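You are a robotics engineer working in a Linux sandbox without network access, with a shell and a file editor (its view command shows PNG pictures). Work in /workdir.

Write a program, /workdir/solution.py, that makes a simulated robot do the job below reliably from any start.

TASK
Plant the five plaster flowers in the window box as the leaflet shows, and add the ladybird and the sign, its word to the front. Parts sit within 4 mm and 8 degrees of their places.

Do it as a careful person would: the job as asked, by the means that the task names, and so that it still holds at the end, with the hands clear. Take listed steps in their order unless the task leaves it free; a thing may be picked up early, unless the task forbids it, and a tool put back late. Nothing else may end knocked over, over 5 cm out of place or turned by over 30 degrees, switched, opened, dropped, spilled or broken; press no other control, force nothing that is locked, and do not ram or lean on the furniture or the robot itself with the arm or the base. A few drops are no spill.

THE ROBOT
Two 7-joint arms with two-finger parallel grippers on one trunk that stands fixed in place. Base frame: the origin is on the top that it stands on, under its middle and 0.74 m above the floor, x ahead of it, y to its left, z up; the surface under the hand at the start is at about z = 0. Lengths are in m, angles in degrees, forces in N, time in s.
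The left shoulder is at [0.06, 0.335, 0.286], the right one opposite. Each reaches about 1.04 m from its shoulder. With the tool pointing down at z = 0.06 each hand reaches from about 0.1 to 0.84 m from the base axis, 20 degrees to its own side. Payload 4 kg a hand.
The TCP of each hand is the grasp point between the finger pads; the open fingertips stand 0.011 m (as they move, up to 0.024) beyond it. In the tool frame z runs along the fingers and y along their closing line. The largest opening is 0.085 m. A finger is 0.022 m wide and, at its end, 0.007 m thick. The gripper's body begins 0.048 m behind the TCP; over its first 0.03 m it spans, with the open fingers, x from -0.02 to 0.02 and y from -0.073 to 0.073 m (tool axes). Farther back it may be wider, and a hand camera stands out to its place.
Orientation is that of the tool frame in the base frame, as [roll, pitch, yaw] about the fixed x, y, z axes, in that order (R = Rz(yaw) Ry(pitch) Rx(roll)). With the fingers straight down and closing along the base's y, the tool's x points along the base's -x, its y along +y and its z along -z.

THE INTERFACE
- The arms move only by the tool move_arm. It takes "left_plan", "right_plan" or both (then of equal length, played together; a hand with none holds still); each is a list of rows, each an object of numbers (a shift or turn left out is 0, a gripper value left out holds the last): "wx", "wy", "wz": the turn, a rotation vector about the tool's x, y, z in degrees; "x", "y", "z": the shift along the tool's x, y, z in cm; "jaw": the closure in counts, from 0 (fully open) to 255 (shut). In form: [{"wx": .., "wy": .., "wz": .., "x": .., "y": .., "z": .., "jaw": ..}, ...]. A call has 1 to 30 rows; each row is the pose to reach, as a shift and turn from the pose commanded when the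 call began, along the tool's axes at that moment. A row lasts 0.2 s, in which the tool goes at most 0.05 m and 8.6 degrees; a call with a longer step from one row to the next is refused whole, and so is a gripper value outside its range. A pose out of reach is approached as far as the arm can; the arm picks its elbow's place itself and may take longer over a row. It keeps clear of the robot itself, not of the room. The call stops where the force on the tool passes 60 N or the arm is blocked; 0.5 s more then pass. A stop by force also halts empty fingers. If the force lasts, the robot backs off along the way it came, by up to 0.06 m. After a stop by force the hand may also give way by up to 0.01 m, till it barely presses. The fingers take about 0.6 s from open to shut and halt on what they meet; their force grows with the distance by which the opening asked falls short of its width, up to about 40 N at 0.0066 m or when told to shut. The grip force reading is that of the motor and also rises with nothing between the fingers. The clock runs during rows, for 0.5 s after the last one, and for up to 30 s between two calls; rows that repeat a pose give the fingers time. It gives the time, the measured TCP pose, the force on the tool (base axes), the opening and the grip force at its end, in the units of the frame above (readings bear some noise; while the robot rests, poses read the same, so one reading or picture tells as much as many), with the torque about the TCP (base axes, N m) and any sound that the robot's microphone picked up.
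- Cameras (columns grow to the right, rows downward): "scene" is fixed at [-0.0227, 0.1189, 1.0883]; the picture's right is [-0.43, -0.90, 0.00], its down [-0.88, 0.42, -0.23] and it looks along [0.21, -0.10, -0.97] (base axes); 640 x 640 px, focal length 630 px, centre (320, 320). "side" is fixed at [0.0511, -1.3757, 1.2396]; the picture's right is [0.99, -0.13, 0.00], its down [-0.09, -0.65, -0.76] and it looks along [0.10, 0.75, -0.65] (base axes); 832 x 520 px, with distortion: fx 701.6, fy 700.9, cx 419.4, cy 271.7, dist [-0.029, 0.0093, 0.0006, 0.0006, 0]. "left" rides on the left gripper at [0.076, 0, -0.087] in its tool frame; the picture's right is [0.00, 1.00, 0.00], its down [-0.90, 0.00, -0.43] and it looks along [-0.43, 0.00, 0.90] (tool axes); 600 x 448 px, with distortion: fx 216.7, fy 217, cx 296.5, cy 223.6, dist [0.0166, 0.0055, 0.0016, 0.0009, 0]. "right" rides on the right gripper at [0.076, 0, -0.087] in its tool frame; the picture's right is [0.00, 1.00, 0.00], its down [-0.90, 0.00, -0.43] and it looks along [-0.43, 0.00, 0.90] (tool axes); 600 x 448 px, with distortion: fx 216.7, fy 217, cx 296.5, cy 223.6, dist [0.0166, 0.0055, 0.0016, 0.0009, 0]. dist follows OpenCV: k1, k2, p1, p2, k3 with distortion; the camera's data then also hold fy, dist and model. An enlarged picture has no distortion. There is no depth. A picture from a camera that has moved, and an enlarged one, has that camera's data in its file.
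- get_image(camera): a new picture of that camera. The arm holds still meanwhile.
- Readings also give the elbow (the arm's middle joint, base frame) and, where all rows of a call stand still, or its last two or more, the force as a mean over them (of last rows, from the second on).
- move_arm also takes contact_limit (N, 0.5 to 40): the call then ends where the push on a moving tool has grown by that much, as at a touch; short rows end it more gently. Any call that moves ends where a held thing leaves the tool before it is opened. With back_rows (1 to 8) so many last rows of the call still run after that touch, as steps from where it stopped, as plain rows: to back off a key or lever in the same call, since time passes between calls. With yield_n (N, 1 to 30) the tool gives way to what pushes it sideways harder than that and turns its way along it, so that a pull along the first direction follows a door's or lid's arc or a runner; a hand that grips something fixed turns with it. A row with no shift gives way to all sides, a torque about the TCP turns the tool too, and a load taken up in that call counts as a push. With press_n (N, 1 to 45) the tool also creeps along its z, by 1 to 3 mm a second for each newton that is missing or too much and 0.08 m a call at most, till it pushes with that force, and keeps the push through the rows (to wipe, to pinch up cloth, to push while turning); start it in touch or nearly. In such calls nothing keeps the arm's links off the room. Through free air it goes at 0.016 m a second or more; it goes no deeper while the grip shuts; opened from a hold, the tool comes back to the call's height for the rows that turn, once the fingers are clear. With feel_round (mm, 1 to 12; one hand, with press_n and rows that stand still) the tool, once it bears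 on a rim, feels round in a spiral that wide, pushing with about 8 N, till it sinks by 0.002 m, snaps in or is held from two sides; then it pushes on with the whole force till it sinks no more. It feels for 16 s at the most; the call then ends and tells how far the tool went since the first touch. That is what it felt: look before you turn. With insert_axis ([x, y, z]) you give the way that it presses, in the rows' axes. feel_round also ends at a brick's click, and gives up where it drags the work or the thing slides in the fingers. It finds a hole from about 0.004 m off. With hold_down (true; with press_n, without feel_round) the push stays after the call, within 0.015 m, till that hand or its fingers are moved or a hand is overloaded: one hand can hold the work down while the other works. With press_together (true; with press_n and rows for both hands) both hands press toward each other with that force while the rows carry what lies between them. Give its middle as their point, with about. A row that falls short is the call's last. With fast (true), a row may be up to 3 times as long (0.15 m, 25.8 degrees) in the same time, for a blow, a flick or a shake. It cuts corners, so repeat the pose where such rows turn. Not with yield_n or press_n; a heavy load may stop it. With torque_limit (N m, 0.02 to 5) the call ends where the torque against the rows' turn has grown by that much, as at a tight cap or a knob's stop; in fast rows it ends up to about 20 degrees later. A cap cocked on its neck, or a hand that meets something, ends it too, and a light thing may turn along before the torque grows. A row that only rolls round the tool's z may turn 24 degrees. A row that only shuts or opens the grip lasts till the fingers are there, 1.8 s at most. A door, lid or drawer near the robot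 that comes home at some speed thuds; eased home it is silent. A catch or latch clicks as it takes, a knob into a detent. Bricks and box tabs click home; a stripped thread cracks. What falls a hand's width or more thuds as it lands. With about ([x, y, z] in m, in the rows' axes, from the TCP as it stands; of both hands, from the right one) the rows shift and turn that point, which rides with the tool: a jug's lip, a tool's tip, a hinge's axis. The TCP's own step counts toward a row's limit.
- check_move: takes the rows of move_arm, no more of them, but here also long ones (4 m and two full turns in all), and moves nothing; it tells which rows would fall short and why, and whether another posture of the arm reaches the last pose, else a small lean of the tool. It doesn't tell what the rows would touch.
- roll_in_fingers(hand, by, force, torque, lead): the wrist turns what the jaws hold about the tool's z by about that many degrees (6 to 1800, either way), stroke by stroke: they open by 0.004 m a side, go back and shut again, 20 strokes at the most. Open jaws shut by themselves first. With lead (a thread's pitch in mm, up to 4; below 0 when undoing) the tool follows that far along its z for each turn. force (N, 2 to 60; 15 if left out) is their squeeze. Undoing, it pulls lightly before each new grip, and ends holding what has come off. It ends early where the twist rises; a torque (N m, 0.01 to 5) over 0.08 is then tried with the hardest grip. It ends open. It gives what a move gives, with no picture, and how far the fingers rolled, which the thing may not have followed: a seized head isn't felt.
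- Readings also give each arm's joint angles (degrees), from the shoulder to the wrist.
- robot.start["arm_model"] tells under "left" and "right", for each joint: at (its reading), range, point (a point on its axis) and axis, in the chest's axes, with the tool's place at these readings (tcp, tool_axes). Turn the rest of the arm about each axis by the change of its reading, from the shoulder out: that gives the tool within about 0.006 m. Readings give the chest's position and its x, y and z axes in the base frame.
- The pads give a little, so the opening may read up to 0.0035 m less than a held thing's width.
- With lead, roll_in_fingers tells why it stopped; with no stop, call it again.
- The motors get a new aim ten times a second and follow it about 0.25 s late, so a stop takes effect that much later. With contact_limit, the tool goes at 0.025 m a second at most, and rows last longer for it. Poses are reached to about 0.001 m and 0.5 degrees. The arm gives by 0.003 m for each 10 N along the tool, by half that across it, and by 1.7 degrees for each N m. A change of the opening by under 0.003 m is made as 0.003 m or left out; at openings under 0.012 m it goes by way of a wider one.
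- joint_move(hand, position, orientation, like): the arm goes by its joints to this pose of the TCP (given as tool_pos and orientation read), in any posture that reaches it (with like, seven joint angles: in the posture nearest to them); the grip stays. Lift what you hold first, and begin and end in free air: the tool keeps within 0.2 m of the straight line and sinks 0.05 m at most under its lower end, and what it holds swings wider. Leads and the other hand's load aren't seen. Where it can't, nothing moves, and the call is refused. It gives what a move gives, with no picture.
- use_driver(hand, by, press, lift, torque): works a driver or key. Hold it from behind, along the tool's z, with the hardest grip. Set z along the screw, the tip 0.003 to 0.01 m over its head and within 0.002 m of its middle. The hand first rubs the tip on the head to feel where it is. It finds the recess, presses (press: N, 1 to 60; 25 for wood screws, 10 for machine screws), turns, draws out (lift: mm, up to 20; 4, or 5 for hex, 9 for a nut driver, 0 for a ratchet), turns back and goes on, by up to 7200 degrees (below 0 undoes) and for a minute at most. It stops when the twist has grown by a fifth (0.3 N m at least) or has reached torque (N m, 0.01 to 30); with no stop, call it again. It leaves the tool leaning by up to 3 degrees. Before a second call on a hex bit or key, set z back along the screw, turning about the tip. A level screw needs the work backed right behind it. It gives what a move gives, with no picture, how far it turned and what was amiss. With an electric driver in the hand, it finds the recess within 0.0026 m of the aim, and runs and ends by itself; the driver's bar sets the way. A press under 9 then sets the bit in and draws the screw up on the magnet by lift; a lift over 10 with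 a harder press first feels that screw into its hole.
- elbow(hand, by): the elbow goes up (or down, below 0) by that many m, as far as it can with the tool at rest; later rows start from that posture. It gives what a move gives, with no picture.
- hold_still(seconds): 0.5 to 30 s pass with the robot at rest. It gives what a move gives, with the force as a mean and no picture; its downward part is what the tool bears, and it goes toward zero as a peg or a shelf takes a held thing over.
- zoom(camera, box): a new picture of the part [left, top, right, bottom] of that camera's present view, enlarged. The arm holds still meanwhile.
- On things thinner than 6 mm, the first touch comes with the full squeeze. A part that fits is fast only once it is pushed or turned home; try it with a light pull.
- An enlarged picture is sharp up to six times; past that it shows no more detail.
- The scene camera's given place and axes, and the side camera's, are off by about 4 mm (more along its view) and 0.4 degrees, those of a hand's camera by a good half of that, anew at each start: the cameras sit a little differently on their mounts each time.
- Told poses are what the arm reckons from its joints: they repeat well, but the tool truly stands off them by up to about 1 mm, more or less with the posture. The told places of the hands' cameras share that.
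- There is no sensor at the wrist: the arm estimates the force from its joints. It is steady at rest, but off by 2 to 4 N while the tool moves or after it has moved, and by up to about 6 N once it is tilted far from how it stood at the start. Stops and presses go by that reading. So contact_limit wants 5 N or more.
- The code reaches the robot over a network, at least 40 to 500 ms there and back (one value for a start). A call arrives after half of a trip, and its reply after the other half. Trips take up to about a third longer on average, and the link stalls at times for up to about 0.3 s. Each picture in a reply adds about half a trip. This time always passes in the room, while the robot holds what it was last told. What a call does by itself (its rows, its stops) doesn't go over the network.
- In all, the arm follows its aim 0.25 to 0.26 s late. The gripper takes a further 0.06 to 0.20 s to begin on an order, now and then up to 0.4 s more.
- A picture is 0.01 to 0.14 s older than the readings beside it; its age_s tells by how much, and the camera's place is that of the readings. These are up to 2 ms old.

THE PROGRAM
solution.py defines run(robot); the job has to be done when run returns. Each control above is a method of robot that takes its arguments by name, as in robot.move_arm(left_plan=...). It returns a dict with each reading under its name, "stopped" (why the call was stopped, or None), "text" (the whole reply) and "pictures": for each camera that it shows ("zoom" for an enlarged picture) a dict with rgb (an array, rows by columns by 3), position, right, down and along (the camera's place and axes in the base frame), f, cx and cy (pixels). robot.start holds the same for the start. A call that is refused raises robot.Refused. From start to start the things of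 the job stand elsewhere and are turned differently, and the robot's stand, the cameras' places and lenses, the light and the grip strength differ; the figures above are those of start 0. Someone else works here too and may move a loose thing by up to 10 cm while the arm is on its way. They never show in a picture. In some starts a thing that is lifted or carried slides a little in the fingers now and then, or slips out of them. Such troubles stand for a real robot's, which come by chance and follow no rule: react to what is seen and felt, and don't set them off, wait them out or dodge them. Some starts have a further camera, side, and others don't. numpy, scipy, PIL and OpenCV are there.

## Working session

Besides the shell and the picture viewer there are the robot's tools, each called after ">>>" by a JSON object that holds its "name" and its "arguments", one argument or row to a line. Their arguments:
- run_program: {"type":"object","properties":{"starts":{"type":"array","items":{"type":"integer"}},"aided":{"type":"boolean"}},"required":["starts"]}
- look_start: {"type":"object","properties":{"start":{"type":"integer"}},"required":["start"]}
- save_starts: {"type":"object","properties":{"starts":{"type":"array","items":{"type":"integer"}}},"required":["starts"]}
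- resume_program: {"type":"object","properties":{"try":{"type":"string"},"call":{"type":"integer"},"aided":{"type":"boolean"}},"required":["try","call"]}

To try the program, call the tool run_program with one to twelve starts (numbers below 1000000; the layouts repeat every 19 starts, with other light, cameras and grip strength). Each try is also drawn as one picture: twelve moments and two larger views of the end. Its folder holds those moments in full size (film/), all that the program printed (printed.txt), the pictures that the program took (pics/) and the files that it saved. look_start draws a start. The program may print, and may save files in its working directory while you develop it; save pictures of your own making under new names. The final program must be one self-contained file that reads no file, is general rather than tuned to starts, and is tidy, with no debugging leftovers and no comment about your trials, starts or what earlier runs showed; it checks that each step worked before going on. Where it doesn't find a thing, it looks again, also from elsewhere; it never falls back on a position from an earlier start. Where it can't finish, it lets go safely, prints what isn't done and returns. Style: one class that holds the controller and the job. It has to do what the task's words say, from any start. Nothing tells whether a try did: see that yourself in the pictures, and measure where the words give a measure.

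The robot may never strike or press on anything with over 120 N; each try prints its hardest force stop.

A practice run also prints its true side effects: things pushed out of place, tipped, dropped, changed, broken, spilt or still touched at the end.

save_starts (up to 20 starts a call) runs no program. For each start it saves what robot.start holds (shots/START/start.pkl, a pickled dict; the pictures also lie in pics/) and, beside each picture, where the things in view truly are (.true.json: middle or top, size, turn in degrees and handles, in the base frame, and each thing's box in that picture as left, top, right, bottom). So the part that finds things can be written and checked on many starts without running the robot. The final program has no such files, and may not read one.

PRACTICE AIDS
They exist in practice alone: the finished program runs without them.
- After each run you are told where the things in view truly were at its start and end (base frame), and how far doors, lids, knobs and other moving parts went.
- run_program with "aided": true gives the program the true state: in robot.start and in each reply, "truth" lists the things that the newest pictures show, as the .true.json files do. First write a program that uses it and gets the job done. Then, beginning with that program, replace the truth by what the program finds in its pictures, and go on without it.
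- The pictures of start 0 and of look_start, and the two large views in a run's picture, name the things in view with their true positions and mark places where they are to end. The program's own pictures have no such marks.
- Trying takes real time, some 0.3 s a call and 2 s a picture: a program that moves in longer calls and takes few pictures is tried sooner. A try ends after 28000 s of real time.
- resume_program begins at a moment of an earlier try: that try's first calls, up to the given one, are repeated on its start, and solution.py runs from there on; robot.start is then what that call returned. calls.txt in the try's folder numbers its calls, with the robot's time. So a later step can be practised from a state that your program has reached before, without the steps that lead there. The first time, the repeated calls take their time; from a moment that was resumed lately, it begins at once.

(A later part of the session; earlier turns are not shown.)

```bash
cd /workdir; cat src/a_base.py src/b_shapes.py
```

```text
"""Plant the plaster window box: ladybird and sign, then stems, leaf pairs and flower heads.

The hand cameras are calibrated on the box's rings. Every part is found by its colour, located by
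fitting a solid model to its outline, measured again in the fingers together with its seat, and
checked after it has been let go. Lengths are in metres, except in the models (millimetres).
"""
from itertools import product
from types import SimpleNamespace

import cv2
import numpy as np
from scipy.interpolate import CubicSpline
from scipy.ndimage import binary_erosion, gaussian_filter1d
from scipy.spatial import ConvexHull, cKDTree
from scipy.spatial.distance import cdist
from scipy.spatial.transform import Rotation

MM = 1e-3
DEG = np.pi / 180
UP = np.array([0.0, 0.0, 1.0])
HANDS = ('left', 'right')
CRUISE = 0.185    # the height at which hand and load pass over everything that is planted
SPARE = 0.014     # how much wider than a part the jaws open
BITE = 0.005      # how much narrower they are told to close; told to shut, they could crush the plaster
ENTRY = 0.005     # how far above its seat's mouth a part is lined up
TOUCHING = 50     # the cost of a pose at which hand or arm would touch something
HINTS = [(0, 0), (0, 0), (1.2, 0), (-1.2, 0), (0, 1), (0, -1)]    # where to aim after so many misses, in mm along the tool's x and y
# Where a hand can look from: a spot and the headings of its camera's side.
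LOOKOUTS = [('right', 0.3, -0.05, (0, -90, 180, 90)), ('right', 0.42, -0.3, (45, 135, -90)), ('left', 0.3, 0.1, (0, 90, 180, -90)),
            ('left', 0.36, 0.3, (0, -45, 180)), ('right', 0.12, -0.07, (45, 135)), ('left', 0.12, 0.07, (-45, -135)),
            ('right', 0.25, -0.52, (0, -90)), ('left', 0.28, 0.5, (0, 45))]
inv, norm = np.linalg.inv, np.linalg.norm


# ---------------------------------------------------------------- frames

def frame(x=0.0, y=0.0, z=0.0, yaw=0.0, pitch=0.0, roll=0.0):
    pose = np.eye(4)
    pose[:3, :3] = Rotation.from_euler('xyz', [roll, pitch, yaw], degrees=True).as_matrix()
    pose[:3, 3] = x, y, z
    return pose


def nudge(change):
    """The frame for a shift and a rotation vector, six numbers in all."""
    pose = np.eye(4)
    pose[:3, :3] = cv2.Rodrigues(np.array(change[3:6], float))[0]
    pose[:3, 3] = change[:3]
    return pose


def gap(start, end):
    """The shift and rotation vector from one frame to another, in the axes of the first."""
    step = inv(start) @ end
    return np.r_[step[:3, 3], Rotation.from_matrix(step[:3, :3]).as_rotvec()]


def carry(pose, points):
    return np.asarray(points) @ pose[:3, :3].T + pose[:3, 3]


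def raised(pose, height):
    return frame(z=height) @ pose


def heading(pose):
    return np.arctan2(pose[1, 0], pose[0, 0]) / DEG


def lying(pose):
    return pose[2, 2] < 0.9


def close(first, second, distance, angle):
    change = gap(first, second)
    return norm(change[:3]) < distance and norm(change[3:]) < angle * DEG


def nearest(poses, to):
    """The pose that is turned least against another."""
    return max(poses, key=lambda pose: np.trace(pose[:3, :3].T @ to[:3, :3]))


def halfway(start, end):
    return start @ nudge(gap(start, end) / 2)


def line(start, end, step):
    """Poses along the straight way from one to another, without the first."""
    change = gap(start, end)
    count = int(max(norm(change[:3]) / step, norm(change[3:]) / (6 * DEG))) + 1
    return [start @ nudge(change * k / count) for k in range(1, count + 1)]


def wrap(angle, period=360):
    return (angle + period / 2) % period - period / 2


# ---------------------------------------------------------------- models

def circle(radius, x=0.0, y=0.0):
    turn = np.arange(24) * 15 * DEG
    return np.c_[x + radius * np.cos(turn), y + radius * np.sin(turn)]


def oblong(length, width, x=0.0, y=0.0):
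    return np.array([[1, 1], [-1, 1], [-1, -1], [1, -1]]) * [length / 2, width / 2] + [x, y]


def all_round(values):
    """Values at equal angles, smoothly refined to one every six degrees."""
    values = list(values)
    return CubicSpline(np.linspace(0, 60, len(values) + 1), values + values[:1], bc_type='periodic')(np.arange(60))


def rosette(radii, fold=1):
    """A smooth outline from radii at equal angles, repeated fold times round the origin."""
    turn = np.arange(60) * 6 * DEG
    return all_round(list(radii) * fold)[:, None] * np.c_[np.cos(turn), np.sin(turn)]


def loft(material, outline, *levels):
    """An outline drawn up through levels, each a height or a (height, scale)."""
    levels = [level if isinstance(level, tuple) else (level, 1) for level in levels]
    return material, MM * np.array([np.c_[outline * scale, np.full(len(outline), z)] for z, scale in levels])


def thicken(rings, axis):
    """Put points between those of a loft, so that none is over 5 mm from the next."""
    rings = np.moveaxis(rings, axis, 0)
    rings = np.concatenate([rings, rings[:1]]) if axis else rings
    rows = [np.linspace(a, b, int(norm(a - b, axis=1).max() / 0.005) + 1, endpoint=False) for a, b in zip(rings, rings[1:])]
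    return np.moveaxis(np.concatenate(rows + [rings[-1:]]), 0, axis)


def solid(*pieces):
    """Lofts listed from the bottom up, with points all over their sides."""
    skin = np.vstack([thicken(thicken(rings, 0), 1).reshape(-1, 3) for _, rings in pieces])
    return SimpleNamespace(pieces=pieces, skin=skin, middle=(skin.min(0) + skin.max(0)) / 2)


def moved(shape, pose):
    """The pieces of a solid, set at a pose."""
    return [(material, carry(pose, rings)) for material, rings in shape.pieces]


def kind(name, colour, fold, pivot, reach, *pieces, foot=(), tinges=()):
    """A sort of part. It looks the same fold times in a turn, and is gripped at the height pivot with the
    fingertips reaching that much farther. Its foot is hidden while it stands in a socket. Seen from the hand
    that holds it, sheen and shade may give it the colour of the materials in tinges."""
    return SimpleNamespace(name=name, colour=colour, tinges=tinges, fold=fold, pivot=pivot * MM, reach=reach * MM,
                           shape=solid(*foot, *pieces), shown=solid(*pieces))


def rests(kind):
    """The poses in which a part can come to rest: upright, or on a face of its hull that has its middle low above it."""
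    planes, middle = ConvexHull(kind.shape.skin).equations, kind.shape.skin.mean(0)
    downs, heights = planes[:, :3], -planes @ np.r_[middle, 1]
    steady = ((middle + heights[:, None] * downs) @ downs.T + planes[:, 3]).max(1) < 1e-5
    found = [np.eye(4)]
    for k in np.argsort(heights):
        if steady[k] and heights[k] < 0.035 and all(pose[2, :3] @ downs[k] > -0.93 for rest in found for pose in alike(kind, rest)):
            x, y, z = -downs[k]
            found.append(frame(z=-planes[k, 3], roll=np.arctan2(np.hypot(x, y), z) / DEG) @ frame(yaw=np.arctan2(x, y) / DEG))
    return found


def alike(kind, pose):
    """All poses in which a part looks as it does in this one."""
    return [pose @ frame(yaw=turn) for turn in np.arange(kind.fold) * 360 / kind.fold]


def turns(kind):
    """The turns at which to try the outline of an upright part."""
    return [0] if kind.fold == 24 else [-6, 0, 6] if kind is SIGN else np.arange(0, 360 / kind.fold, 10)


def head(name, colour, fold, radii, *levels):
    return kind(name, colour, fold, 16, 9, loft('green', circle(12.4), (0, .92), 1, 11),
                loft(colour, rosette(radii, fold), 11, *levels))


def stem(name, length):
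    return kind(name, 'green', 24, length - 13, 15, loft('green', circle(5), 27, 42.3), loft('green', circle(8), 42.3, 52.3),
                loft('green', circle(5), 52.3, length - 2, (length, .66)),
                foot=[loft('green', circle(5), (0, .8), 1, 27)], tinges=['ring'])


DAISY = [21.0, 20.8, 20.2, 18.3, 16.0, 15.0, 16.0, 18.3, 20.2, 20.8]
YELLOW = head('yellow daisy', 'yellow', 6, DAISY, 19, (21.7, .843))
PINK = head('pink daisy', 'pink', 6, DAISY, 19, (21.7, .843))
STAR = head('blue star', 'blue', 5, [15.0, 16.5, 19.2, 21.7, 19.2, 16.5, 15.0, 14.0, 13.5, 13.3, 13.5, 14.0], 20, (21.3, .927))
ROSE = head('red rose', 'red', 1,
            [18.1, 17.5, 17.2, 17.5, 18.3, 19.6, 21.0, 21.6, 21.6, 20.8, 19.3, 16.6, 15.2, 17.1, 19.6,
             20.7, 21.4, 21.3, 20.5, 19.4, 18.3, 17.6, 17.2, 17.4, 18.1, 19.5, 21.3, 21.7, 20.6, 19.3], 19.5, (20.5, .97))
BUD_TOP = all_round([23.9, 21.7, 22.8, 22.3, 21.4, 23.4, 21.7, 21.1, 22.2, 23.3])
BUD = head('purple bud', 'purple', 1,
           [17.9, 18.0, 18.4, 19.1, 20.2, 21.4, 22.0, 20.8, 19.4, 18.5, 18.1, 18.1, 18.6, 19.5, 20.6,
            21.7, 22.0, 21.2, 19.3, 17.1, 15.1, 14.6, 15.6, 19.8, 23.9, 22.1, 20.1, 19.4, 19.0, 18.1], BUD_TOP - 1, (BUD_TOP, .97))
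SHORT, MEDIUM, LONG = stem('short stem', 88), stem('medium stem', 114), stem('long stem', 140)
BLADE = np.array([[8, 5], [11, 6.9], [15, 8], [19, 7.8], [23, 6.2], [26, 3.5], [28.2, 0]])
BLADE = np.vstack([BLADE, BLADE[-2::-1] * [1, -1]])
LEAF = kind('leaf pair', 'green', 2, 8.5, 5.5, loft('green', circle(10.5), (0, .9), 1, 12.4, (13, .95)),
            loft('green', BLADE, 6.7, 11.1), loft('green', -BLADE, 6.7, 11.1))
SHELL = rosette([15.4, 15.7, 16.4, 16.9, 17.5, 17.0, 17.0, 18.1, 17.1, 16.2, 15.3, 15.2, 15.5, 16.0, 16.5, 16.9, 16.3, 15.7, 15.4, 15.2])
DOTS = [(2.3, -6.2, 5.3), (2.6, -6.8, -3.8), (2.6, 0.5, -8.3), (2.1, 5.6, 6.7), (2.1, 6.0, -1.2)]
LADYBIRD = kind('ladybird', 'red', 1, 10, 6, loft('black', SHELL, 0, 7), loft('red', SHELL, 7, 13, (15.3, .955), (18.5, .7)),
                *[loft('black', circle(*dot), 19.3) for dot in DOTS])
SIGN = kind('sign', 'white', 1, 28, 10,
            loft('white', oblong(63.6, 10), (11, (.843, .9)), (12.5, (.953, 1)), 16, 36, (39.5, (.953, 1)), (41, (.843, .9))),
            foot=[loft('white', oblong(49.6, 10), (0, (.98, .9)), 0.5, 11)], tinges=['steel'])

ROW = [-120, -60, 0, 60, 120]
PLANTER = solid(loft('clay', oblong(299, 110.6), 0, 40.5), loft('soil', oblong(289, 100.6), 40),
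                loft('clay', oblong(53.3, 13.5, -60, -36), 40),
                *[loft('ring', circle(11.15, x, 22), 40) for x in ROW], *[loft('hole', circle(6.6, x, 22), 40) for x in ROW])
PEG = solid(loft('white', circle(5), 0, 5, (6, .8)))
RACK = solid(loft('wood', oblong(140, 200), 0, 35))
POST = solid(loft('steel', circle(50), 0, 50), loft('steel', circle(32), 50, 80), loft('steel', oblong(180, 70, -20), 80, 100))

# What stands in the rack, and where.
BAYS = [(kind, frame(x * MM, y * MM, z * MM)) for kind, x, y, z in [
    (LONG, -35, 72, 8), (MEDIUM, -35, 22, 8), (MEDIUM, 35, 72, 8), (SHORT, 35, 22, 8), (SHORT, 0, -23.3, 8), (SIGN, 0, -73.5, 24)]]


def leaflet():
    """The steps in their order: the part, its place in the planter, how deep it goes in or on, and what has to be there first."""
    def step(kind, x, y, z, depth, yaw=0, *needs):
        return SimpleNamespace(kind=kind, place=frame(x * MM, y * MM, z * MM, yaw), depth=depth * MM,
                               needs=needs, host=needs[0] if needs else None, part=None, misses=0, hope=0)

    lengths = [88, 114, 140, 114, 88]
    stems = [step(kind, x, 22, 16, 24) for kind, x in zip([SHORT, MEDIUM, LONG, MEDIUM, SHORT], ROW)]
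    leaves = [step(LEAF, ROW[k], 22, 68.3, lengths[k] - 52.3, 35, stems[k]) for k in range(5)]
    heads = [step(kind, ROW[k], 22, lengths[k] + 5, 11, 0, stems[k], leaves[k]) for k, kind in enumerate([YELLOW, BUD, ROSE, STAR, PINK])]
    return [step(LADYBIRD, 87.8, -29.6, 40, 6, -4.4), step(SIGN, -60, -36, 29, 11),
            *[each[k] for each in (stems, leaves) for k in (2, 1, 3, 0, 4)], *[heads[k] for k in (0, 4, 1, 3, 2)]]
```

```bash
cd /workdir; cat src/c_vision.py
```

```text
# ---------------------------------------------------------------- pictures

# Each material is a stretch in the plane (share of red, share of blue), from light to shade.
COLOURS = {
    'table': (.305, .345, .270, .375), 'white': (.322, .342, .345, .315),
    'soil': (.362, .300, .390, .272), 'wood': (.395, .255, .440, .210),
    'clay': (.450, .240, .540, .165), 'red': (.550, .220, .730, .110),
    'yellow': (.430, .160, .520, .070), 'ring': (.335, .272, .340, .240),
    'green': (.268, .268, .280, .190), 'pink': (.385, .338, .430, .312),
    'purple': (.335, .410, .300, .480), 'blue': (.210, .460, .130, .550),
    'steel': (.318, .352, .290, .392)}
TABLE_TINT = np.exp([-0.27, 0.0, 0.01])


def colour_tables():
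    """For each material, how surely each of 256 x 256 chromaticities belongs to it."""
    grid = (np.indices((256, 256)).reshape(2, -1).T + 0.5) / 256
    far = {}
    for name, ends in COLOURS.items():
        start, way = np.array(ends[:2]), np.subtract(ends[2:], ends[:2])
        far[name] = norm(grid - start - np.clip((grid - start) @ way / (way @ way), 0, 1)[:, None] * way, axis=1)
    return {name: np.float32(0.5 + 0.5 * np.tanh((np.min([far[o] for o in far if o != name], 0) - far[name]) / 0.016))
            for name in far}


MEMBERSHIP = colour_tables()


def white_balance(rgb):
    """Channel gains that give the table top its usual tint."""
    hue, saturation, value = cv2.split(cv2.cvtColor(rgb, cv2.COLOR_RGB2HSV))
    table = (hue > 75) & (hue < 105) & (saturation > 30) & (value > 60)
    if table.mean() < 0.03:
        return np.ones(3)
    tint = np.median(rgb[table], axis=0)
    return TABLE_TINT * tint[1] / tint


def told_frame(picture):
    told = frame(*picture['position'])
    told[:3, :3] = Rotation.from_matrix(np.array([picture['right'], picture['down'], picture['along']]).T).as_matrix()
    return told


def make_view(picture, gains, told, mount):
    """A picture as a pinhole view. mount is the camera's true frame in its told frame."""
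    rgb = np.ascontiguousarray(picture['rgb'], np.uint8)
    focal, centre = picture['f'], np.array([picture['cx'], picture['cy']]) - 0.5
    if picture.get('dist') is not None:
        lens = np.array([[focal, 0, centre[0]], [0, picture.get('fy', focal), centre[1]], [0, 0, 1]])
        pinhole = np.array([[focal, 0, centre[0]], [0, focal, centre[1]], [0, 0, 1]])
        rgb = cv2.undistort(rgb, lens, np.array(picture['dist'], float), None, pinhole)
    light = cv2.GaussianBlur(np.float32(rgb * gains), (0, 0), 0.7) + 4
    share = np.uint16(255.99 * light / light.sum(2, keepdims=True))
    return SimpleNamespace(rgb=rgb, code=share[..., 0] * 256 + share[..., 2], focal=focal, centre=centre,
                           size=np.array(rgb.shape[1::-1]), told=told, pose=told @ mount, sure={},
                           tool=np.eye(4), screens=np.zeros((0, 6)))


def likeness(view, colour):
    """How surely each pixel shows that material, from 0 to 1."""
    if colour not in view.sure:
        view.sure[colour] = MEMBERSHIP[colour][view.code]
        if colour in ('white', 'table'):
            view.sure[colour] *= np.clip((view.rgb[..., 1] - np.float32(40)) / 20, 0, 1)
    return view.sure[colour]


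def pixels(view, local):
    """Where points given in the camera's own frame fall in the picture."""
    return local[..., :2] / np.maximum(local[..., 2:], 1e-3) * view.focal + view.centre


def project(view, points):
    return pixels(view, carry(inv(view.pose), points))


def sight(view, spots):
    """The directions, in the camera's frame, in which these pixels look."""
    flat = (np.asarray(spots, float) - view.centre) / view.focal
    return np.concatenate([flat, np.ones(flat.shape[:-1] + (1,))], -1)


def on_level(view, spots, height):
    ways = sight(view, spots) @ view.pose[:3, :3].T
    return view.pose[:3, 3] + ways * (height - view.pose[2, 3]) / ways[..., 2:]


def sample(image, spots, outside=0.0):
    spots = np.float32(spots)
    return cv2.remap(image, spots[..., 0], spots[..., 1], cv2.INTER_LINEAR, borderValue=outside)


def draw(view, shape, local, colour, corner, size, scale):
    """The visible area of one material of a solid, in a window of the picture."""
    canvas = np.zeros((int(size[1] * scale), int(size[0] * scale)), np.uint8)
    from_above = inv(local)[2, 3] > shape.middle[2]
    for material, rings in shape.pieces if from_above else shape.pieces[::-1]:
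        spots = np.int32(np.round(np.clip((pixels(view, carry(local, rings)) - corner) * scale, -2e4, 2e4) * 16))
        after, value = np.roll(spots, 1, axis=1), int(material == colour)
        for ring in spots:
            cv2.fillPoly(canvas, [ring], value, shift=4)
        for side in np.stack([spots[:-1], after[:-1], after[1:], spots[1:]], 2).reshape(-1, 4, 2):
            cv2.fillConvexPoly(canvas, side, value, shift=4)
    return canvas


def window(view, shape, local, margin):
    """The corner and size of the part of the picture that holds a solid."""
    spots = pixels(view, carry(local, shape.skin))
    low = np.clip(np.floor(spots.min(0) - margin), 0, view.size - 2).astype(int)
    return low, np.clip(np.ceil(spots.max(0) + margin), low + 2, view.size).astype(int) - low


def screened(view, points):
    """Which points, given in the camera's frame, lie behind the fingers or their load."""
    eye, boxes = inv(view.tool) @ view.pose, np.vstack([view.screens, view.screens * [1, -1, 1, 1, 1, 1]])
    ways = (points @ eye[:3, :3].T)[:, None] + 1e-9
    sides = [(boxes[:, :3] + side * boxes[:, 3:] - eye[:3, 3]) / ways for side in (-1, 1)]
    return (np.minimum(*sides).max(2) < np.minimum(np.maximum(*sides).min(2), 1)).any(1)


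def border(view, shape, local, colour):
    """Points on the predicted border of a material: pixels, outward normals, places on the solid."""
    corner, size = window(view, shape, local, 4)
    scale = float(np.clip(500 / size.max(), 1, 5))
    canvas = draw(view, shape, local, colour, corner, size, scale)
    spots, normals = [np.zeros((0, 2))], [np.zeros((0, 2))]
    for line in cv2.findContours(canvas, cv2.RETR_LIST, cv2.CHAIN_APPROX_NONE)[0]:
        if len(line) > 20:
            line = line[:, 0].astype(float)
            way = gaussian_filter1d(line, 3, axis=0, order=1, mode='wrap')[::4]
            spots.append(gaussian_filter1d(line, 1.5, axis=0, mode='wrap')[::4] / scale + corner)
            normals.append(way[:, ::-1] * [-1, 1] / (norm(way, axis=1, keepdims=True) + 1e-9))
    spots, normals = np.vstack(spots), np.vstack(normals)
    inside = ((spots > 4) & (spots < view.size - 5)).all(1)
    spots, normals, skin = spots[inside], normals[inside], carry(local, shape.skin)
    points = sight(view, spots) * skin[cKDTree(pixels(view, skin)).query(spots)[1], 2:]
    shown = ~screened(view, points)
    return spots[shown], normals[shown], carry(inv(local), points[shown])


def find_edges(view, colour, spots, normals, reach):
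    """How far along each normal the material really ends (pixels), and whether it ends there at all."""
    steps = np.arange(-2 * int(reach) - 10, 2 * int(reach) + 11) / 2
    lines = spots[:, None] + normals[:, None] * steps[:, None]
    sure = sample(likeness(view, colour), lines)
    slope = norm(gaussian_filter1d(sample(np.float32(view.rgb), lines), 1.5, axis=1, order=1), axis=2)[:, 5:-5]
    drop, steps = np.clip(sure[:, :-10] - sure[:, 10:], 0, 1), steps[5:-5]
    best = (slope * drop * np.exp(-(steps / (reach + 2)) ** 2)).argmax(1)
    weight = (slope * drop) ** 2 * (abs(steps - steps[best, None]) <= 2) + 1e-12
    rows = np.arange(len(spots))
    return weight @ steps / weight.sum(1), (drop[rows, best] > 0.3) & (slope[rows, best] > 1)


def refine(sights, places, spread, reach):
    """Fit numbers to the edges in pictures.

    sights lists (view, solid, material); places(numbers) gives each solid's frame in its camera;
    spread tells how far each number may lie from zero, reach how far off the edges may be at first.
    Returns the numbers and, for each sight, the share of its border that was confirmed.
    A further number takes up how much thicker or thinner the light makes everything look.
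    """
    spread = np.r_[spread, 0.15 * MM]
    scaled, noise = np.zeros(len(spread)), 0.25 * MM
    for reach in np.geomspace(reach, 0.7 * MM, 5):
        marks = []
        for (view, shape, colour), local in zip(sights, places((scaled * spread)[:-1])):
            spots, normals, anchors = border(view, shape, local, colour)
            grain = carry(local, anchors)[:, 2] / view.focal
            shift, found = np.zeros(0), np.zeros(0, bool)
            if len(spots):
                shift, found = find_edges(view, colour, spots, normals, max(reach / np.median(grain), 1))
            marks.append((view, anchors[found], normals[found], (spots + normals * shift[:, None])[found],
                          grain[found], len(spots)))

        def misses(values):
            return [((pixels(view, carry(local, anchors)) - edges) * normals).sum(1) * grain + values[-1] * spread[-1]
                    for (view, anchors, normals, edges, grain, _), local in zip(marks, places((values * spread)[:-1]))]

        for _ in range(3):
            miss = np.concatenate(misses(scaled))
            slopes = np.array([np.concatenate(misses(scaled + step)) - miss for step in np.eye(len(spread)) * 1e-3]) / 1e-3
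            weight = 1 / (1 + (miss / max(reach / 3, noise)) ** 2) ** 2 / noise ** 2
            weight *= min(1, 30 * len(sights) / max(len(miss), 1))
            scaled -= np.linalg.solve((slopes * weight) @ slopes.T + np.eye(len(spread)), (slopes * weight) @ miss + scaled)
    confirmed = [np.sum(abs(miss) < np.maximum(0.6 * MM, mark[4])) / max(mark[5], 1)
                 for miss, mark in zip(misses(scaled), marks)]
    return (scaled * spread)[:-1], confirmed


def fit(view, shape, colours, pose, spread, reach, about=None):
    """A solid's pose from its edges, and the confirmed share of them. spread is in the axes of about."""
    about = pose if about is None else about
    seen, rest = inv(view.pose) @ about, inv(about) @ pose
    change, shares = refine([(view, shape, colour) for colour in colours],
                            lambda values: [seen @ nudge(values) @ rest] * len(colours), spread, reach)
    return about @ nudge(change) @ rest, max(shares)


def in_sight(view, shape, pose):
    """The share of a solid that lies within the picture."""
    spots = project(view, carry(pose, shape.skin))
    return ((spots > 2) & (spots < view.size - 3)).all(1).mean()


def overlap(view, shape, colours, pose, reach):
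    """Slide a solid's outline over a picture by up to reach: how well it covers its colours at best, and its pose there."""
    local, middle = inv(view.pose) @ pose, carry(pose, shape.middle)
    distance = carry(local, shape.middle)[2]
    if distance < 0.03 or in_sight(view, shape, pose) < 0.3:
        return 0.0, pose
    size = window(view, shape, local, 2)[1]
    scale = min(2, 90 / size.max())
    halo, slack = int(0.2 * size.min() * scale) + 2, int(reach * view.focal / distance * scale)
    corner, size = window(view, shape, local, 2)
    corner, size, score = corner - halo / scale, size + 2 * halo / scale, 0
    for colour in colours:
        outline = draw(view, shape, local, colour, corner, size, scale)
        around = cv2.dilate(outline, cv2.getStructuringElement(cv2.MORPH_ELLIPSE, (2 * halo + 1,) * 2)) - outline
        area = cv2.warpAffine(likeness(view, colour), np.c_[np.eye(2) * scale, slack - corner * scale],
                              (outline.shape[1] + 2 * slack, outline.shape[0] + 2 * slack))
        inside, outside = (cv2.matchTemplate(area, np.float32(mask), cv2.TM_CCORR) for mask in (outline, around))
        score = score + inside / (outline.sum() + outside + 1) / len(colours)
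    _, best, _, spot = cv2.minMaxLoc(score)
    there = on_level(view, project(view, middle) + (np.array(spot) - slack) / scale, middle[2])
    return best, frame(*(there - middle)) @ pose


def recognise(view, shape, colours, pose, turns, reach):
    """Find a thing near a pose, turned by about one of turns: its pose, its overlap and the confirmed share of its edges."""
    def best_first(tries):
        return [pose for _, pose in sorted(tries, key=lambda found: -found[0])]

    span = np.ptp(shape.skin, axis=0).max()
    start = frame(*carry(pose, shape.middle))
    tries = best_first(overlap(view, shape, colours, start @ frame(yaw=turn) @ inv(start) @ pose, reach) for turn in turns)
    results = []
    for pose in tries[:4]:
        pose = overlap(view, shape, colours, pose, span / 8)[1]
        pose, share = fit(view, shape, colours, pose, [.005, .005, 0, 0, 0, .15], 2 * MM + span / 50, frame(*carry(pose, shape.middle)))
        results.append((pose, overlap(view, shape, colours, pose, 0)[0], share))
    return max(results, key=lambda result: result[1] + result[2] / 2)


def recognise_fallen(view, kind, point, floors, before=None):
    """Like recognise, for a part that is seen near a point and lies or leans anyhow at one of the heights in floors.

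    In doubt it is taken to lie as before.
    """
    def merit(found):
        pose, cover, share = found
        return cover + share / 2 + 0.06 * (before is not None and close(before, nearest(alike(kind, pose), before), 0.015, 10))

    def leaning(pose):
        for reach in (8 * MM, 3 * MM):
            pose, share = fit(view, kind.shape, [kind.colour], pose, [0.008] * 3 + [0.3] * 3, reach, frame(*carry(pose, kind.shape.middle)))
        return pose, overlap(view, kind.shape, [kind.colour], pose, 0)[0] - 0.1, share

    results = []
    for rest in [raised(rest, floor) for rest in rests(kind) for floor in floors]:
        middle = carry(rest, kind.shape.middle)
        start = frame(*on_level(view, project(view, point), middle[2]) - middle) @ rest
        results.append(recognise(view, kind.shape, [kind.colour], start,
                                 range(0, 360, 10) if lying(rest) or kind is SIGN else turns(kind), 0.02))
    starts = [pose for pose, _, _ in sorted(results, key=merit)[-4:]] + [before] * (before is not None)
    return max(results + [leaning(pose) for pose in starts], key=merit)


def in_fingers(view, kind, pose):
    """The pose of a held part that was last at this one, and the confirmed share of its edges.

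    The simplest account that fits is taken: it has only twisted a little, it has slid along the fingers, or it has also swung.
    """
    looks = np.minimum(sum(likeness(view, colour) for colour in (kind.colour, *kind.tinges)), 1)
    view = SimpleNamespace(**{**vars(view), 'screens': view.screens[:-1], 'sure': {kind.colour: looks}})
    pads = view.tool @ frame(z=carry(inv(view.tool) @ pose, [0, 0, kind.pivot])[2])

    def fitted(start, along, swing, about=pads):
        spread = [0.001 + swing / 25, 0.001, along, 0.006, 0.006 + swing, 0.06]
        return fit(view, kind.shape, [kind.colour], start, spread, 2.5 * MM, about)

    twists = {twist: fitted(pose @ frame(yaw=twist), 0.0003, 0, pose @ frame(z=kind.pivot)) for twist in (0, -8, 8)}
    best, share = twists[max(twists, key=lambda twist: twists[twist][1] - abs(twist) / 200)]
    pose = pose @ frame(yaw=heading(inv(pose) @ best) * (share > 0.6))
    slides = {slide: fitted(frame(*pads[:3, 2] * slide) @ pose, 0.004, 0) for slide in (0, -0.005, 0.005, 0.01)}
    slid = slides[max(slides, key=lambda slide: slides[slide][1] - 10 * abs(slide))]
    if slid[1] > share - 0.03 and not close(best, slid[0], 0.002, 90):
        best, share = slid
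    if share < 0.55:
        swings = np.arange(-8, 9) * (2.5 if kind.fold == 24 else 5)
        tries = [overlap(view, kind.shape, [kind.colour], pads @ frame(pitch=swing) @ inv(pads) @ pose, 0.012) for swing in swings]
        swung = max((fitted(start, 0.004, 0.1) for _, start in sorted(tries, key=lambda found: -found[0])[:3]), key=lambda found: found[1])
        if swung[1] > share + 0.15:
            best, share = swung
    return best, share


def patches(view, colour, height, least, most, grounds=('table',)):
    """Patches of a colour whose area at that height lies within bounds: the middle of each, and how much ground surrounds it."""
    count, labels, boxes, middles = cv2.connectedComponentsWithStats(np.uint8(likeness(view, colour) > 0.5))
    found = []
    for k in np.flatnonzero(boxes[1:, 4] > 20) + 1:
        middle, right, below = on_level(view, middles[k] + [[0, 0], [1, 0], [0, 1]], height)
        area = boxes[k, 4] * norm(np.cross(right - middle, below - middle))
        if least < area < most and carry(inv(view.pose), middle)[2] > 0 and norm(middle[:2] - [0.25, 0]) < 0.75:
            inner = cv2.dilate(np.uint8(labels == k), np.ones((7, 7)))
            around = cv2.dilate(inner, np.ones((7, 7))) > inner
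            found.append((middle, sum(likeness(view, ground)[around].mean() for ground in grounds)))
    return found


def lettering(view, pose):
    """The share of letters on that face of the sign which is turned to the camera, and whether it is taken for the front."""
    front = carry(inv(pose), view.pose[:3, 3])[1] < 0
    x, z = np.meshgrid(np.arange(-22, 22, 0.3), np.arange(20, 34, 0.3))
    face = sample(np.float32(view.rgb[..., 1]), project(view, carry(pose, MM * np.stack([x, 0 * x + (-5 if front else 5), z], -1))))
    face = cv2.GaussianBlur(face, (0, 0), 1)
    return (face < 0.88 * cv2.morphologyEx(face, cv2.MORPH_CLOSE, np.ones((1, 13)))).mean(), front


def faces_away(view, pose):
    """Whether the sign's word is on the other face than this pose has it."""
    letters, front = lettering(view, pose)
    return (letters > 0.08) != front


GRID = np.stack(np.meshgrid(np.arange(-0.12, 0.84, 0.008), np.arange(-0.72, 0.76, 0.008),
                            np.arange(0, 0.27, 0.015), indexing='ij'), -1)


def seen_through(views):
    """Which points of GRID are known to be empty, because a camera sees the table through them."""
    empty = np.zeros(GRID.shape[:3], bool)
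    for view in views:
        table = cv2.medianBlur(np.float32(likeness(view, 'table') > 0.7), 5)
        spots = np.clip(project(view, GRID), -9, 9999).reshape(len(GRID), -1, 2)
        empty |= sample(table, spots).reshape(empty.shape) > 0.9
    return empty


def table_ends(views):
    """The x and the y at which the table top ends, at the walls behind and on the left."""
    top = cv2.morphologyEx(np.uint8(seen_through(views)[..., 0]), cv2.MORPH_OPEN, np.ones((5, 5)))
    return GRID[top.sum(1) > 25][-1, 0, 0, 0], GRID[0, top.sum(0) > 25][-1, 0, 1]


def other_things(views, known):
    """Points on whatever else may stand on the table. It is taken to be low in front and to lean back, like the leaflet."""
    filled = ~seen_through(views)
    ground = filled[..., 0] & (cKDTree(known[:, :2]).query(GRID[:, :, 0, :2])[0] > 0.016)
    ground = cv2.morphologyEx(np.uint8(ground), cv2.MORPH_OPEN, np.ones((3, 3))) > 0
    x = GRID[:, :, 0, 0]
    behind = x - np.maximum.accumulate(np.where(ground, x[0], x))
    filled &= ground[..., None] & (GRID[..., 2] < 0.05 + 2.5 * behind[..., None])
    return GRID[filled & ~binary_erosion(filled, border_value=1)]
```

```bash
cd /workdir; cat src/d_arm.py src/z_dev.py
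```

```text
# ---------------------------------------------------------------- the arms

def other(hand):
    return HANDS[hand == 'left']


def arm_model(start, hand):
    model = SimpleNamespace(**{name: np.array(values, float) for name, values in start['arm_model'][hand].items()})
    model.axis /= norm(model.axis, axis=1, keepdims=True)
    model.chest, model.tool = frame(*start['chest position']), frame(*model.tcp)
    model.tool[:3, :3] = Rotation.from_matrix(model.tool_axes.T).as_matrix()
    return model


def chain(model, angles):
    """For rows of joint angles: the frames of the tool, and the points and axes of the joints."""
    pose, points, axes = np.tile(model.chest, (len(angles), 1, 1)), [], []
    for point, axis, turn in zip(model.point, model.axis, (angles - model.at).T):
        points.append(pose[:, :3, :3] @ point + pose[:, :3, 3])
        axes.append(pose[:, :3, :3] @ axis)
        step = np.tile(np.eye(4), (len(angles), 1, 1))
        step[:, :3, :3] = Rotation.from_rotvec(turn[:, None] * axis, degrees=True).as_matrix()
        step[:, :3, 3] = point - step[:, :3, :3] @ point
        pose = pose @ step
    return pose @ model.tool, np.stack(points, 1), np.stack(axes, 1)


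def follow(model, angles, goals, swivel=True):
    """Joint angles that bring the tool to the goals by the shortest way, and what each posture costs (inf if it won't do)."""
    angles, going = np.array(angles, float), np.arange(len(goals))
    for _ in range(25):
        tools, points, axes = chain(model, angles[going])
        miss = np.c_[goals[going, :3, 3] - tools[:, :3, 3],
                     Rotation.from_matrix(goals[going, :3, :3] @ tools[:, :3, :3].transpose(0, 2, 1)).as_rotvec()]
        slopes = np.concatenate([np.cross(axes, tools[:, None, :3, 3] - points), axes], 2)
        slopes[:, 2] *= swivel
        step = (slopes @ np.linalg.solve(slopes.transpose(0, 2, 1) @ slopes + 1e-4 * np.eye(6), miss[..., None]))[..., 0]
        angles[going] += step / np.maximum(1, abs(step).max(1, keepdims=True) / 0.25) / DEG
        going = going[norm(miss, axis=1) > 0.001]
        if not len(going):
            break
    margin = np.minimum(angles - model.range[:, 0] - [0, 0, 130, 15, 50, 0, 0], model.range[:, 1] - angles - [0, 0, 130, 0, 50, 0, 0])
    cost = np.where(margin.min(1) < 2.5, np.inf, (np.clip(1 - margin / 14, 0, 1) ** 2).sum(1) * 2)
    cost[going] = np.inf
    return angles, cost


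def upright_posture(model, goals):
    """Joint angles with the elbow straight up for each goal, and their costs."""
    wrist = goals[:, :3, 3] - 0.31 * goals[:, :3, 2] - model.point[0]
    bearing, yaw = np.arctan2(wrist[:, 1], wrist[:, 0]) / DEG, np.arctan2(goals[:, 1, 0], goals[:, 0, 0]) / DEG
    angles = np.tile([0.0, 25, 0, 100, 0, 55, 0], (len(goals), 1))
    angles[:, [0, 6]] = np.sign(model.axis[0, 2]) * np.c_[bearing, wrap(yaw - bearing)]
    return follow(model, wrap(follow(model, angles, goals, False)[0]), goals, False)


def drawn_in(model, angles, radius):
    """The pose and the posture with the same turn of shoulder and wrist, the tool pointing down that far from the arm's base."""
    posture = np.array([[angles[0], 0, 0, 100, 0, 80, angles[6]]])
    tool = chain(model, posture)[0][0]
    way = (tool[:3, 3] - model.point[0])[:2]
    pose = frame(*model.point[0, :2] + radius * way / norm(way), 0.33, heading(tool), roll=180)
    return pose, follow(model, posture, pose[None], False)[0][0]


def balls(start, end, radius, count=8):
    """A rod as a row of balls (x, y, z, radius)."""
    return np.c_[np.linspace(start, end, count), np.full(count, radius)]


def arm_balls(model, angles):
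    """Upper arm, forearm and hand, with some room to spare."""
    tools, points, _ = chain(model, np.array([angles], float))
    shoulder, elbow, wrist = points[0, [1, 3, 5]]
    return np.vstack([balls(shoulder, elbow, 0.07), balls(elbow, wrist, 0.065),
                      balls(wrist, carry(tools[0], [0, 0, -0.04]), 0.065), balls(*carry(tools[0], [[0, 0, -0.08], [0.05, 0, -0.11]]), 0.085, 2)])


def fingertip(width):
    """How far the fingertips stand beyond the TCP at an opening."""
    return np.sqrt(0.05715 ** 2 - (width / 2 - 0.0049) ** 2) - 0.0325


def hand_boxes(width, load=None):
    """The half of the hand on its +y side as boxes (middle, half size): the finger first, the load last."""
    side, tip = width / 2 / MM, fingertip(width) / MM
    bounds = MM * np.array([
        [-11, side, tip - 38, 11, side + 12, tip], [-14, side, tip - 46, 14, side + 24, tip - 28],
        [-20, side, tip - 62, 20, side + 34, tip - 42], [-20, 14, -95, 20, 70, tip - 58], [-20, 0, -100, 20, 40, -47],
        [-55, 0, -122, 20, 18, -78], [20, 0, -116, 97, 20, -78], [-38, 0, -140, 38, 38, -95],
        [35, 0, -170, 78, 45, -135], [-47, 0, -360, 47, 47, -140]])
    if load is not None:
        bounds = np.vstack([bounds, np.r_[load.min(0) * [1, 0, 1], load[:, 0].max(), abs(load[:, 1]).max(), load[:, 2].max()]])
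    return np.c_[bounds[:, 3:] + bounds[:, :3], bounds[:, 3:] - bounds[:, :3]] / 2


HAND = hand_boxes(0.085)


def farthest(tool, boxes, way):
    """How far the hand stands out in a direction of the base frame."""
    local = way @ tool[:3, :3]
    local[1] = abs(local[1])
    return way @ tool[:3, 3] + (boxes[:, :3] @ local + boxes[:, 3:] @ abs(local)).max()


def clearance(tool, boxes, things):
    """The least distance from the hand to things given as balls, 20 mm at the most."""
    local = (things[:, :3] - tool[:3, 3]) @ tool[:3, :3]
    local[:, 1] = abs(local[:, 1])
    close = (np.maximum(local - (boxes[:, :3] + boxes[:, 3:]).max(0), (boxes[:, :3] - boxes[:, 3:]).min(0) - local).max(1)
             < things[:, 3] + 0.02)
    beyond = abs(local[close, None] - boxes[:, :3]) - boxes[:, 3:]
    return (norm(np.maximum(beyond, 0), axis=2) + np.minimum(beyond.max(2), 0) - things[close, 3:]).min(initial=0.02)


def at_cruise(tool, boxes):
    """The tool, raised so that hand and load pass over the flowers."""
    return raised(tool, max(0, CRUISE + farthest(tool, boxes, -UP)))


def make_grip(kind, pose, width, cost=0.0):
    """A way to hold a part: pose is the tool's frame in the part's."""
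    return SimpleNamespace(pose=pose, width=width, cost=cost,
                           boxes=hand_boxes(width + SPARE, carry(inv(pose), kind.shape.skin)))


def grips(kind, lies):
    """All grips in which the pads meet a part at opposite places, with the tool leaning by up to 45 degrees.

    Where the ground keeps a leaning pad from reaching down far enough, the part is taken nearer to the pad's lower corner.
    A part that has fallen over is best taken so that the tool has least to lean to set it upright; a stem, at worst, by its foot.
    """
    rest = lies if lying(lies) else np.eye(4)
    ground, along = carry(rest, kind.shape.skin)[:, 2].min(), rest[:2, 2 if abs(rest[2, 2]) < 0.95 else 0]
    may_roll = lying(rest) and np.ptp(kind.shape.skin, axis=0).max() < 0.05
    found = []
    for pivot, turn in product([kind.pivot, 0.02] if lying(rest) and kind.fold == 24 else [kind.pivot],
                               np.arange(0, 360 if lying(rest) else 360 / kind.fold, 18 if kind is STAR else 15)):
        spot = carry(rest, [0, 0, pivot])
        level, height = inv(rest) @ frame(*spot, np.arctan2(along[1], along[0]) / DEG + turn), spot[2] - ground
        x, y, z = carry(inv(level), kind.shape.skin).T
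        between = (abs(x) < 0.0115) & (z > -kind.reach)
        x, y = x[between], y[between]
        width, (first, second) = np.ptp(y), (x[y > y.max() - 0.5 * MM], x[y < y.min() + 0.5 * MM])
        skew = max(first.min(), second.min()) - min(first.max(), second.max())
        if width > 0.068 or skew > (0.3 if may_roll else 0.03) * width or kind is SIGN and abs(level[1, 1]) > 0.2:
            continue
        wobble = max(0, 1 - max(np.ptp(first), np.ptp(second)) / 0.012) * (width / 0.04) ** 2
        for lean in (0, -15, 15, -30, 30, -45, 45):
            sin, cos = abs(np.sin(lean * DEG)), np.cos(lean * DEG)
            too_low = max(0, kind.reach * cos + 0.011 * sin + min(2.5 * MM, 0.3 * height) - height)
            aside = min(too_low / (sin + 1e-9), 0.011 * sin)
            reach = kind.reach - (too_low - aside * sin) / cos
            pose = (level @ frame(y=(y.max() + y.min()) / 2, roll=180)
                    @ frame(pitch=lean) @ frame(np.sign(lean) * aside, 0, reach - fingertip(width)))
            cost = (lean / 30) ** 2 + abs(lean) / 60 + wobble + 0.3 * (skew > 0) + (kind is LEAF and turn % 90 > 0)
            if lying(rest):
                rights = pivot == kind.pivot and abs(level[2, 1]) < 0.15
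                cost += 10 * max(skew, 0) / width + (abs(upright_lean(pose)) / 5 if rights else 40)
            found.append(make_grip(kind, pose, width, cost))
    return found


def upright_lean(grip_pose):
    """How the tool leans when it holds a part upright in this grip."""
    return np.arctan2(grip_pose[2, 0], -grip_pose[2, 2]) / DEG


def set_down(kind, grip):
    """The poses in which a part in this grip can be set on the table, the best first: upright, or as near to its side as may be."""
    upright = upright_lean(grip.pose)
    leans = [upright] * int(abs(upright) < 61) + [np.clip(upright - 80 * np.sign(upright), -most, most) for most in (55, 45)]
    poses = [frame(roll=180) @ frame(pitch=lean) @ inv(grip.pose) for lean in leans]
    return [frame(*-carry(pose, kind.shape.middle)[:2], -carry(pose, kind.shape.skin)[:, 2].min()) @ pose for pose in poses]


def make_route(hand, grip, place, depth, host):
    """The tool's way to a part at a place: from high down to near, along the fingers to entry, and straight down to low."""
    way = place[:3, 2] if place[2, 2] > 0.99 else UP
    low = place @ grip.pose
    entry = frame(*way * (depth + ENTRY)) @ low
    near = entry @ frame(z=-0.06)
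    return SimpleNamespace(hand=hand, grip=grip, place=place, depth=depth, host=host, way=way, low=low, entry=entry, near=near,
                           high=at_cruise(near, grip.boxes), postures=[], cost=0.0, crowding=None)


def early_release(route):
    """How far short of its end a route has to stop, so that the stem between the fingers keeps off the palm."""
    if route.host:
        stem = np.pad(carry(route.host.pose, route.host.kind.shape.skin), ((0, 0), (0, 1)))
        for height in np.arange(0, route.depth, 0.002):
            if clearance(raised(route.low, height), route.grip.boxes[3:len(HAND)], stem) > 0.003:
                return height
    return 0.0


import os, pickle, time, builtins, traceback
np.set_printoptions(precision=2, suppress=True, linewidth=200)
cv2.setNumThreads(1)
_log = open('log.txt', 'w', buffering=1)
_now = dict(n=0, t=0, view=None, box=None)
def log(*a): builtins.print(f"{_now['n']:4d} {_now['t']:6.1f}", *a, file=_log)
def print(*a):
    log('**', *a); builtins.print(f"{_now['n']} {_now['t']:.0f}s", *a)
def _mm(g): return '(' + ' '.join(f'{v:.1f}' for v in g[:3] * 1e3) + ' | ' + ' '.join(f'{v:.1f}' for v in g[3:] / DEG) + ')'
def _pose(p): return 'None' if p is None else f'[{p[0,3]*1e3:.1f} {p[1,3]*1e3:.1f} {p[2,3]*1e3:.1f} y{heading(p):.1f} lean{np.degrees(np.arccos(np.clip(abs(p[2,2]),0,1))):.1f}]'
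def _pack(reply):
    r = dict(reply); r['pictures'] = {k: {**p, 'rgb': cv2.imencode('.png', np.ascontiguousarray(p['rgb']), [cv2.IMWRITE_PNG_COMPRESSION, 1])[1]} for k, p in (reply.get('pictures') or {}).items()}
    return r
class _Rec:
    def __init__(s, robot):
        s.r, s.start, s.Refused = robot, robot.start, robot.Refused
        s.f = None
        if s.f: pickle.dump(('start', {}, _pack(robot.start)), s.f)
    def __getattr__(s, name):
        def call(**k):
            try: r = getattr(s.r, name)(**k)
            except s.Refused as e:
                log('REFUSED', name, e)
                if s.f: pickle.dump((name, k, str(e)), s.f)
                raise
            if s.f: pickle.dump((name, k, _pack(r)), s.f); s.f.flush()
            _now['n'] += 1; _now['t'] = r.get('time', _now['t'])
            h = k.get('hand') or ('left' if 'left_plan' in k else 'right' if 'right_plan' in k else None)
            if h:
                extra = [l.replace('the force on the tool changed by as much as was asked; the commanded pose now lies on the row\'s line, as far along as the tool got', 'TOUCH') for l in r['text'].split('\n') if l and not l.startswith(('left', 'right', 'chest', 'time'))]
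                what = 'jm' if name == 'joint_move' else 'jaw' if 'jaw' in k[h + '_plan'][0] else 'feel' if 'contact_limit' in k else 'ROUND' if 'feel_round' in k else 'mv'
                log('   ', what, h[0], np.array(r[h + '_tool_pos']) * 1e3, r[h + '_orientation'], 'q', np.int32(np.round(r[h + '_joint angles'])), 'F', r[h + '_wrist_force'], f"w {r[h + '_width']*1e3:.1f}", r[h + '_grasp_force'], *extra)
            return r
        return call
_fits = []
_fit = fit
def fit(view, shape, colours, pose, spread, reach, about=None):
    out = _fit(view, shape, colours, pose, spread, reach, about); _fits.append((view, shape, colours, *out)); return out
def _show(tag):
    os.makedirs('ov', exist_ok=True)
    for view in {id(f[0]): f[0] for f in _fits}.values():
        im = view.rgb[..., ::-1].copy(); best = {}
        for f in _fits:
            if f[0] is view and f[4] >= best.get(id(f[1]), (0,) * 5)[4] - .03: best[id(f[1])] = f
        for k, (_, shape, colours, pose, share) in enumerate(best.values()):
            for col in colours:
                for p in border(view, shape, inv(view.pose) @ pose, col)[0][::2]:
                    cv2.circle(im, tuple(np.int32(p * 16)), 12, (255, 0, 255) if col not in ('pink', 'purple', 'red') else (0, 255, 255), -1, cv2.LINE_AA, 4)
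            cv2.putText(im, f'{colours[0]} {share:.2f}', (4, 34 + 16 * k), 0, .5, (0, 255, 255), 1)
        cv2.putText(im, f"{_now['n']} {tag}", (4, 16), 0, .5, (0, 255, 255), 1)
        cv2.imwrite(f"ov/{_now['n']:04d}_{tag}.jpg", im)
def _wrap(name, after, show=None):
    f = getattr(WindowBox, name)
    def g(self, *a, **k):
        if show and name != 'measure_place': _fits.clear()
        pre = SimpleNamespace(grip=self.grip, planter=self.planter.pose, poses={id(p): p.pose for p in self.parts}, fits=len(_fits))
        try: out = f(self, *a, **k)
        except RuntimeError:
            if show: _show(show + '_fail')
            raise
        after(self, out, pre, *a, **k)
        if show and name != 'measure_load': _show(show)
        return out
    setattr(WindowBox, name, g)
def _sh(pre): return [round(float(f[4]), 2) for f in _fits[pre.fits:]][-8:]
_lt = lettering
def lettering(view, pose):
    o = _lt(view, pose); log('letters', f'{o[0]:.3f}', o[1]); return o
_wrap('measure', lambda s, o, pre, part, hand: log('measure', part.kind.name, o, _pose(part.pose), _mm(gap(pre.poses[id(part)], part.pose)), _sh(pre)), 'measure')
_wrap('measure_load', lambda s, o, pre, view: log('load', _mm(gap(inv(pre.grip.pose), inv(s.grip.pose))), 'tool axes', _mm(gap(pre.grip.pose, s.grip.pose)), _sh(pre)), 'hover')
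_ml = WindowBox.measure_load
def _measure_load(self, view):
    kind, tool = self.held.kind, self.tools[self.hand]
    log('loose', kind.name)
    pickle.dump(dict(kind=kind.name, told=view.told, pose=view.pose, focal=view.focal, centre=view.centre, tool=tool, grip=self.grip.pose, gains=self.gains[self.hand]), open(f"hover{_now['n']}.pkl", 'wb'))
    return _ml(self, view)
WindowBox.measure_load = _measure_load
_wrap('measure_place', lambda s, o, pre, view, step: log('place', _pose(o), 'planter', _pose(s.planter.pose), 'rel', None if o is None else _mm(gap(pre.planter @ step.place, o)), _sh(pre)), 'hover')
_wrap('planter_stands', lambda s, o, pre, hand: log('stands', o, _sh(pre)), 'stands')
_wrap('lower', lambda s, o, pre, route: log('LOWER', o, 'off', _mm(gap(route.place, s.tools[route.hand] @ inv(route.grip.pose))), 'early', early_release(route)))
_wrap('spot', lambda s, o, pre, thing, views: log('spot', thing.name, o, _pose(thing.pose)))
_wrap('calibrate', lambda s, o, pre, hand: log('calibrated', hand, len(o), _mm(gap(np.eye(4), s.mounts[hand])), _pose(s.planter.pose)))
_wrap('scan', lambda s, o, pre, camera, kind: log('scan', camera, [p.kind.name + _pose(p.pose) for p in s.parts if p.pose is not None and pre.poses[id(p)] is None], 'missing', [p.kind.name for p in s.missing()]), 'scan')
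_wrap('cheapest', lambda s, o, pre, plans: log('plan', f'{o[0]:.2f}', o[1] and (o[1].hand, _pose(o[1].low), f'w {o[1].grip.width*1e3:.0f} tight {o[1].crowding:.2f}')))
_co = WindowBox.carry_out
def _carry_out(self, step):
    log('=====', step.kind.name, f'x {step.place[0,3]*1e3:.0f} cpu {time.process_time():.0f}'); _co(self, step)
    if step.part: log('done', step.kind.name, _mm(gap(self.planter.pose @ step.place, step.part.pose)))
WindowBox.carry_out = _carry_out
def run(robot):
    box = _now['box'] = WindowBox(_Rec(robot)); log('walls', box.walls)
    try: box.run()
    except Exception:
        log(traceback.format_exc()); raise
    log(f'cpu {time.process_time():.0f}')
```

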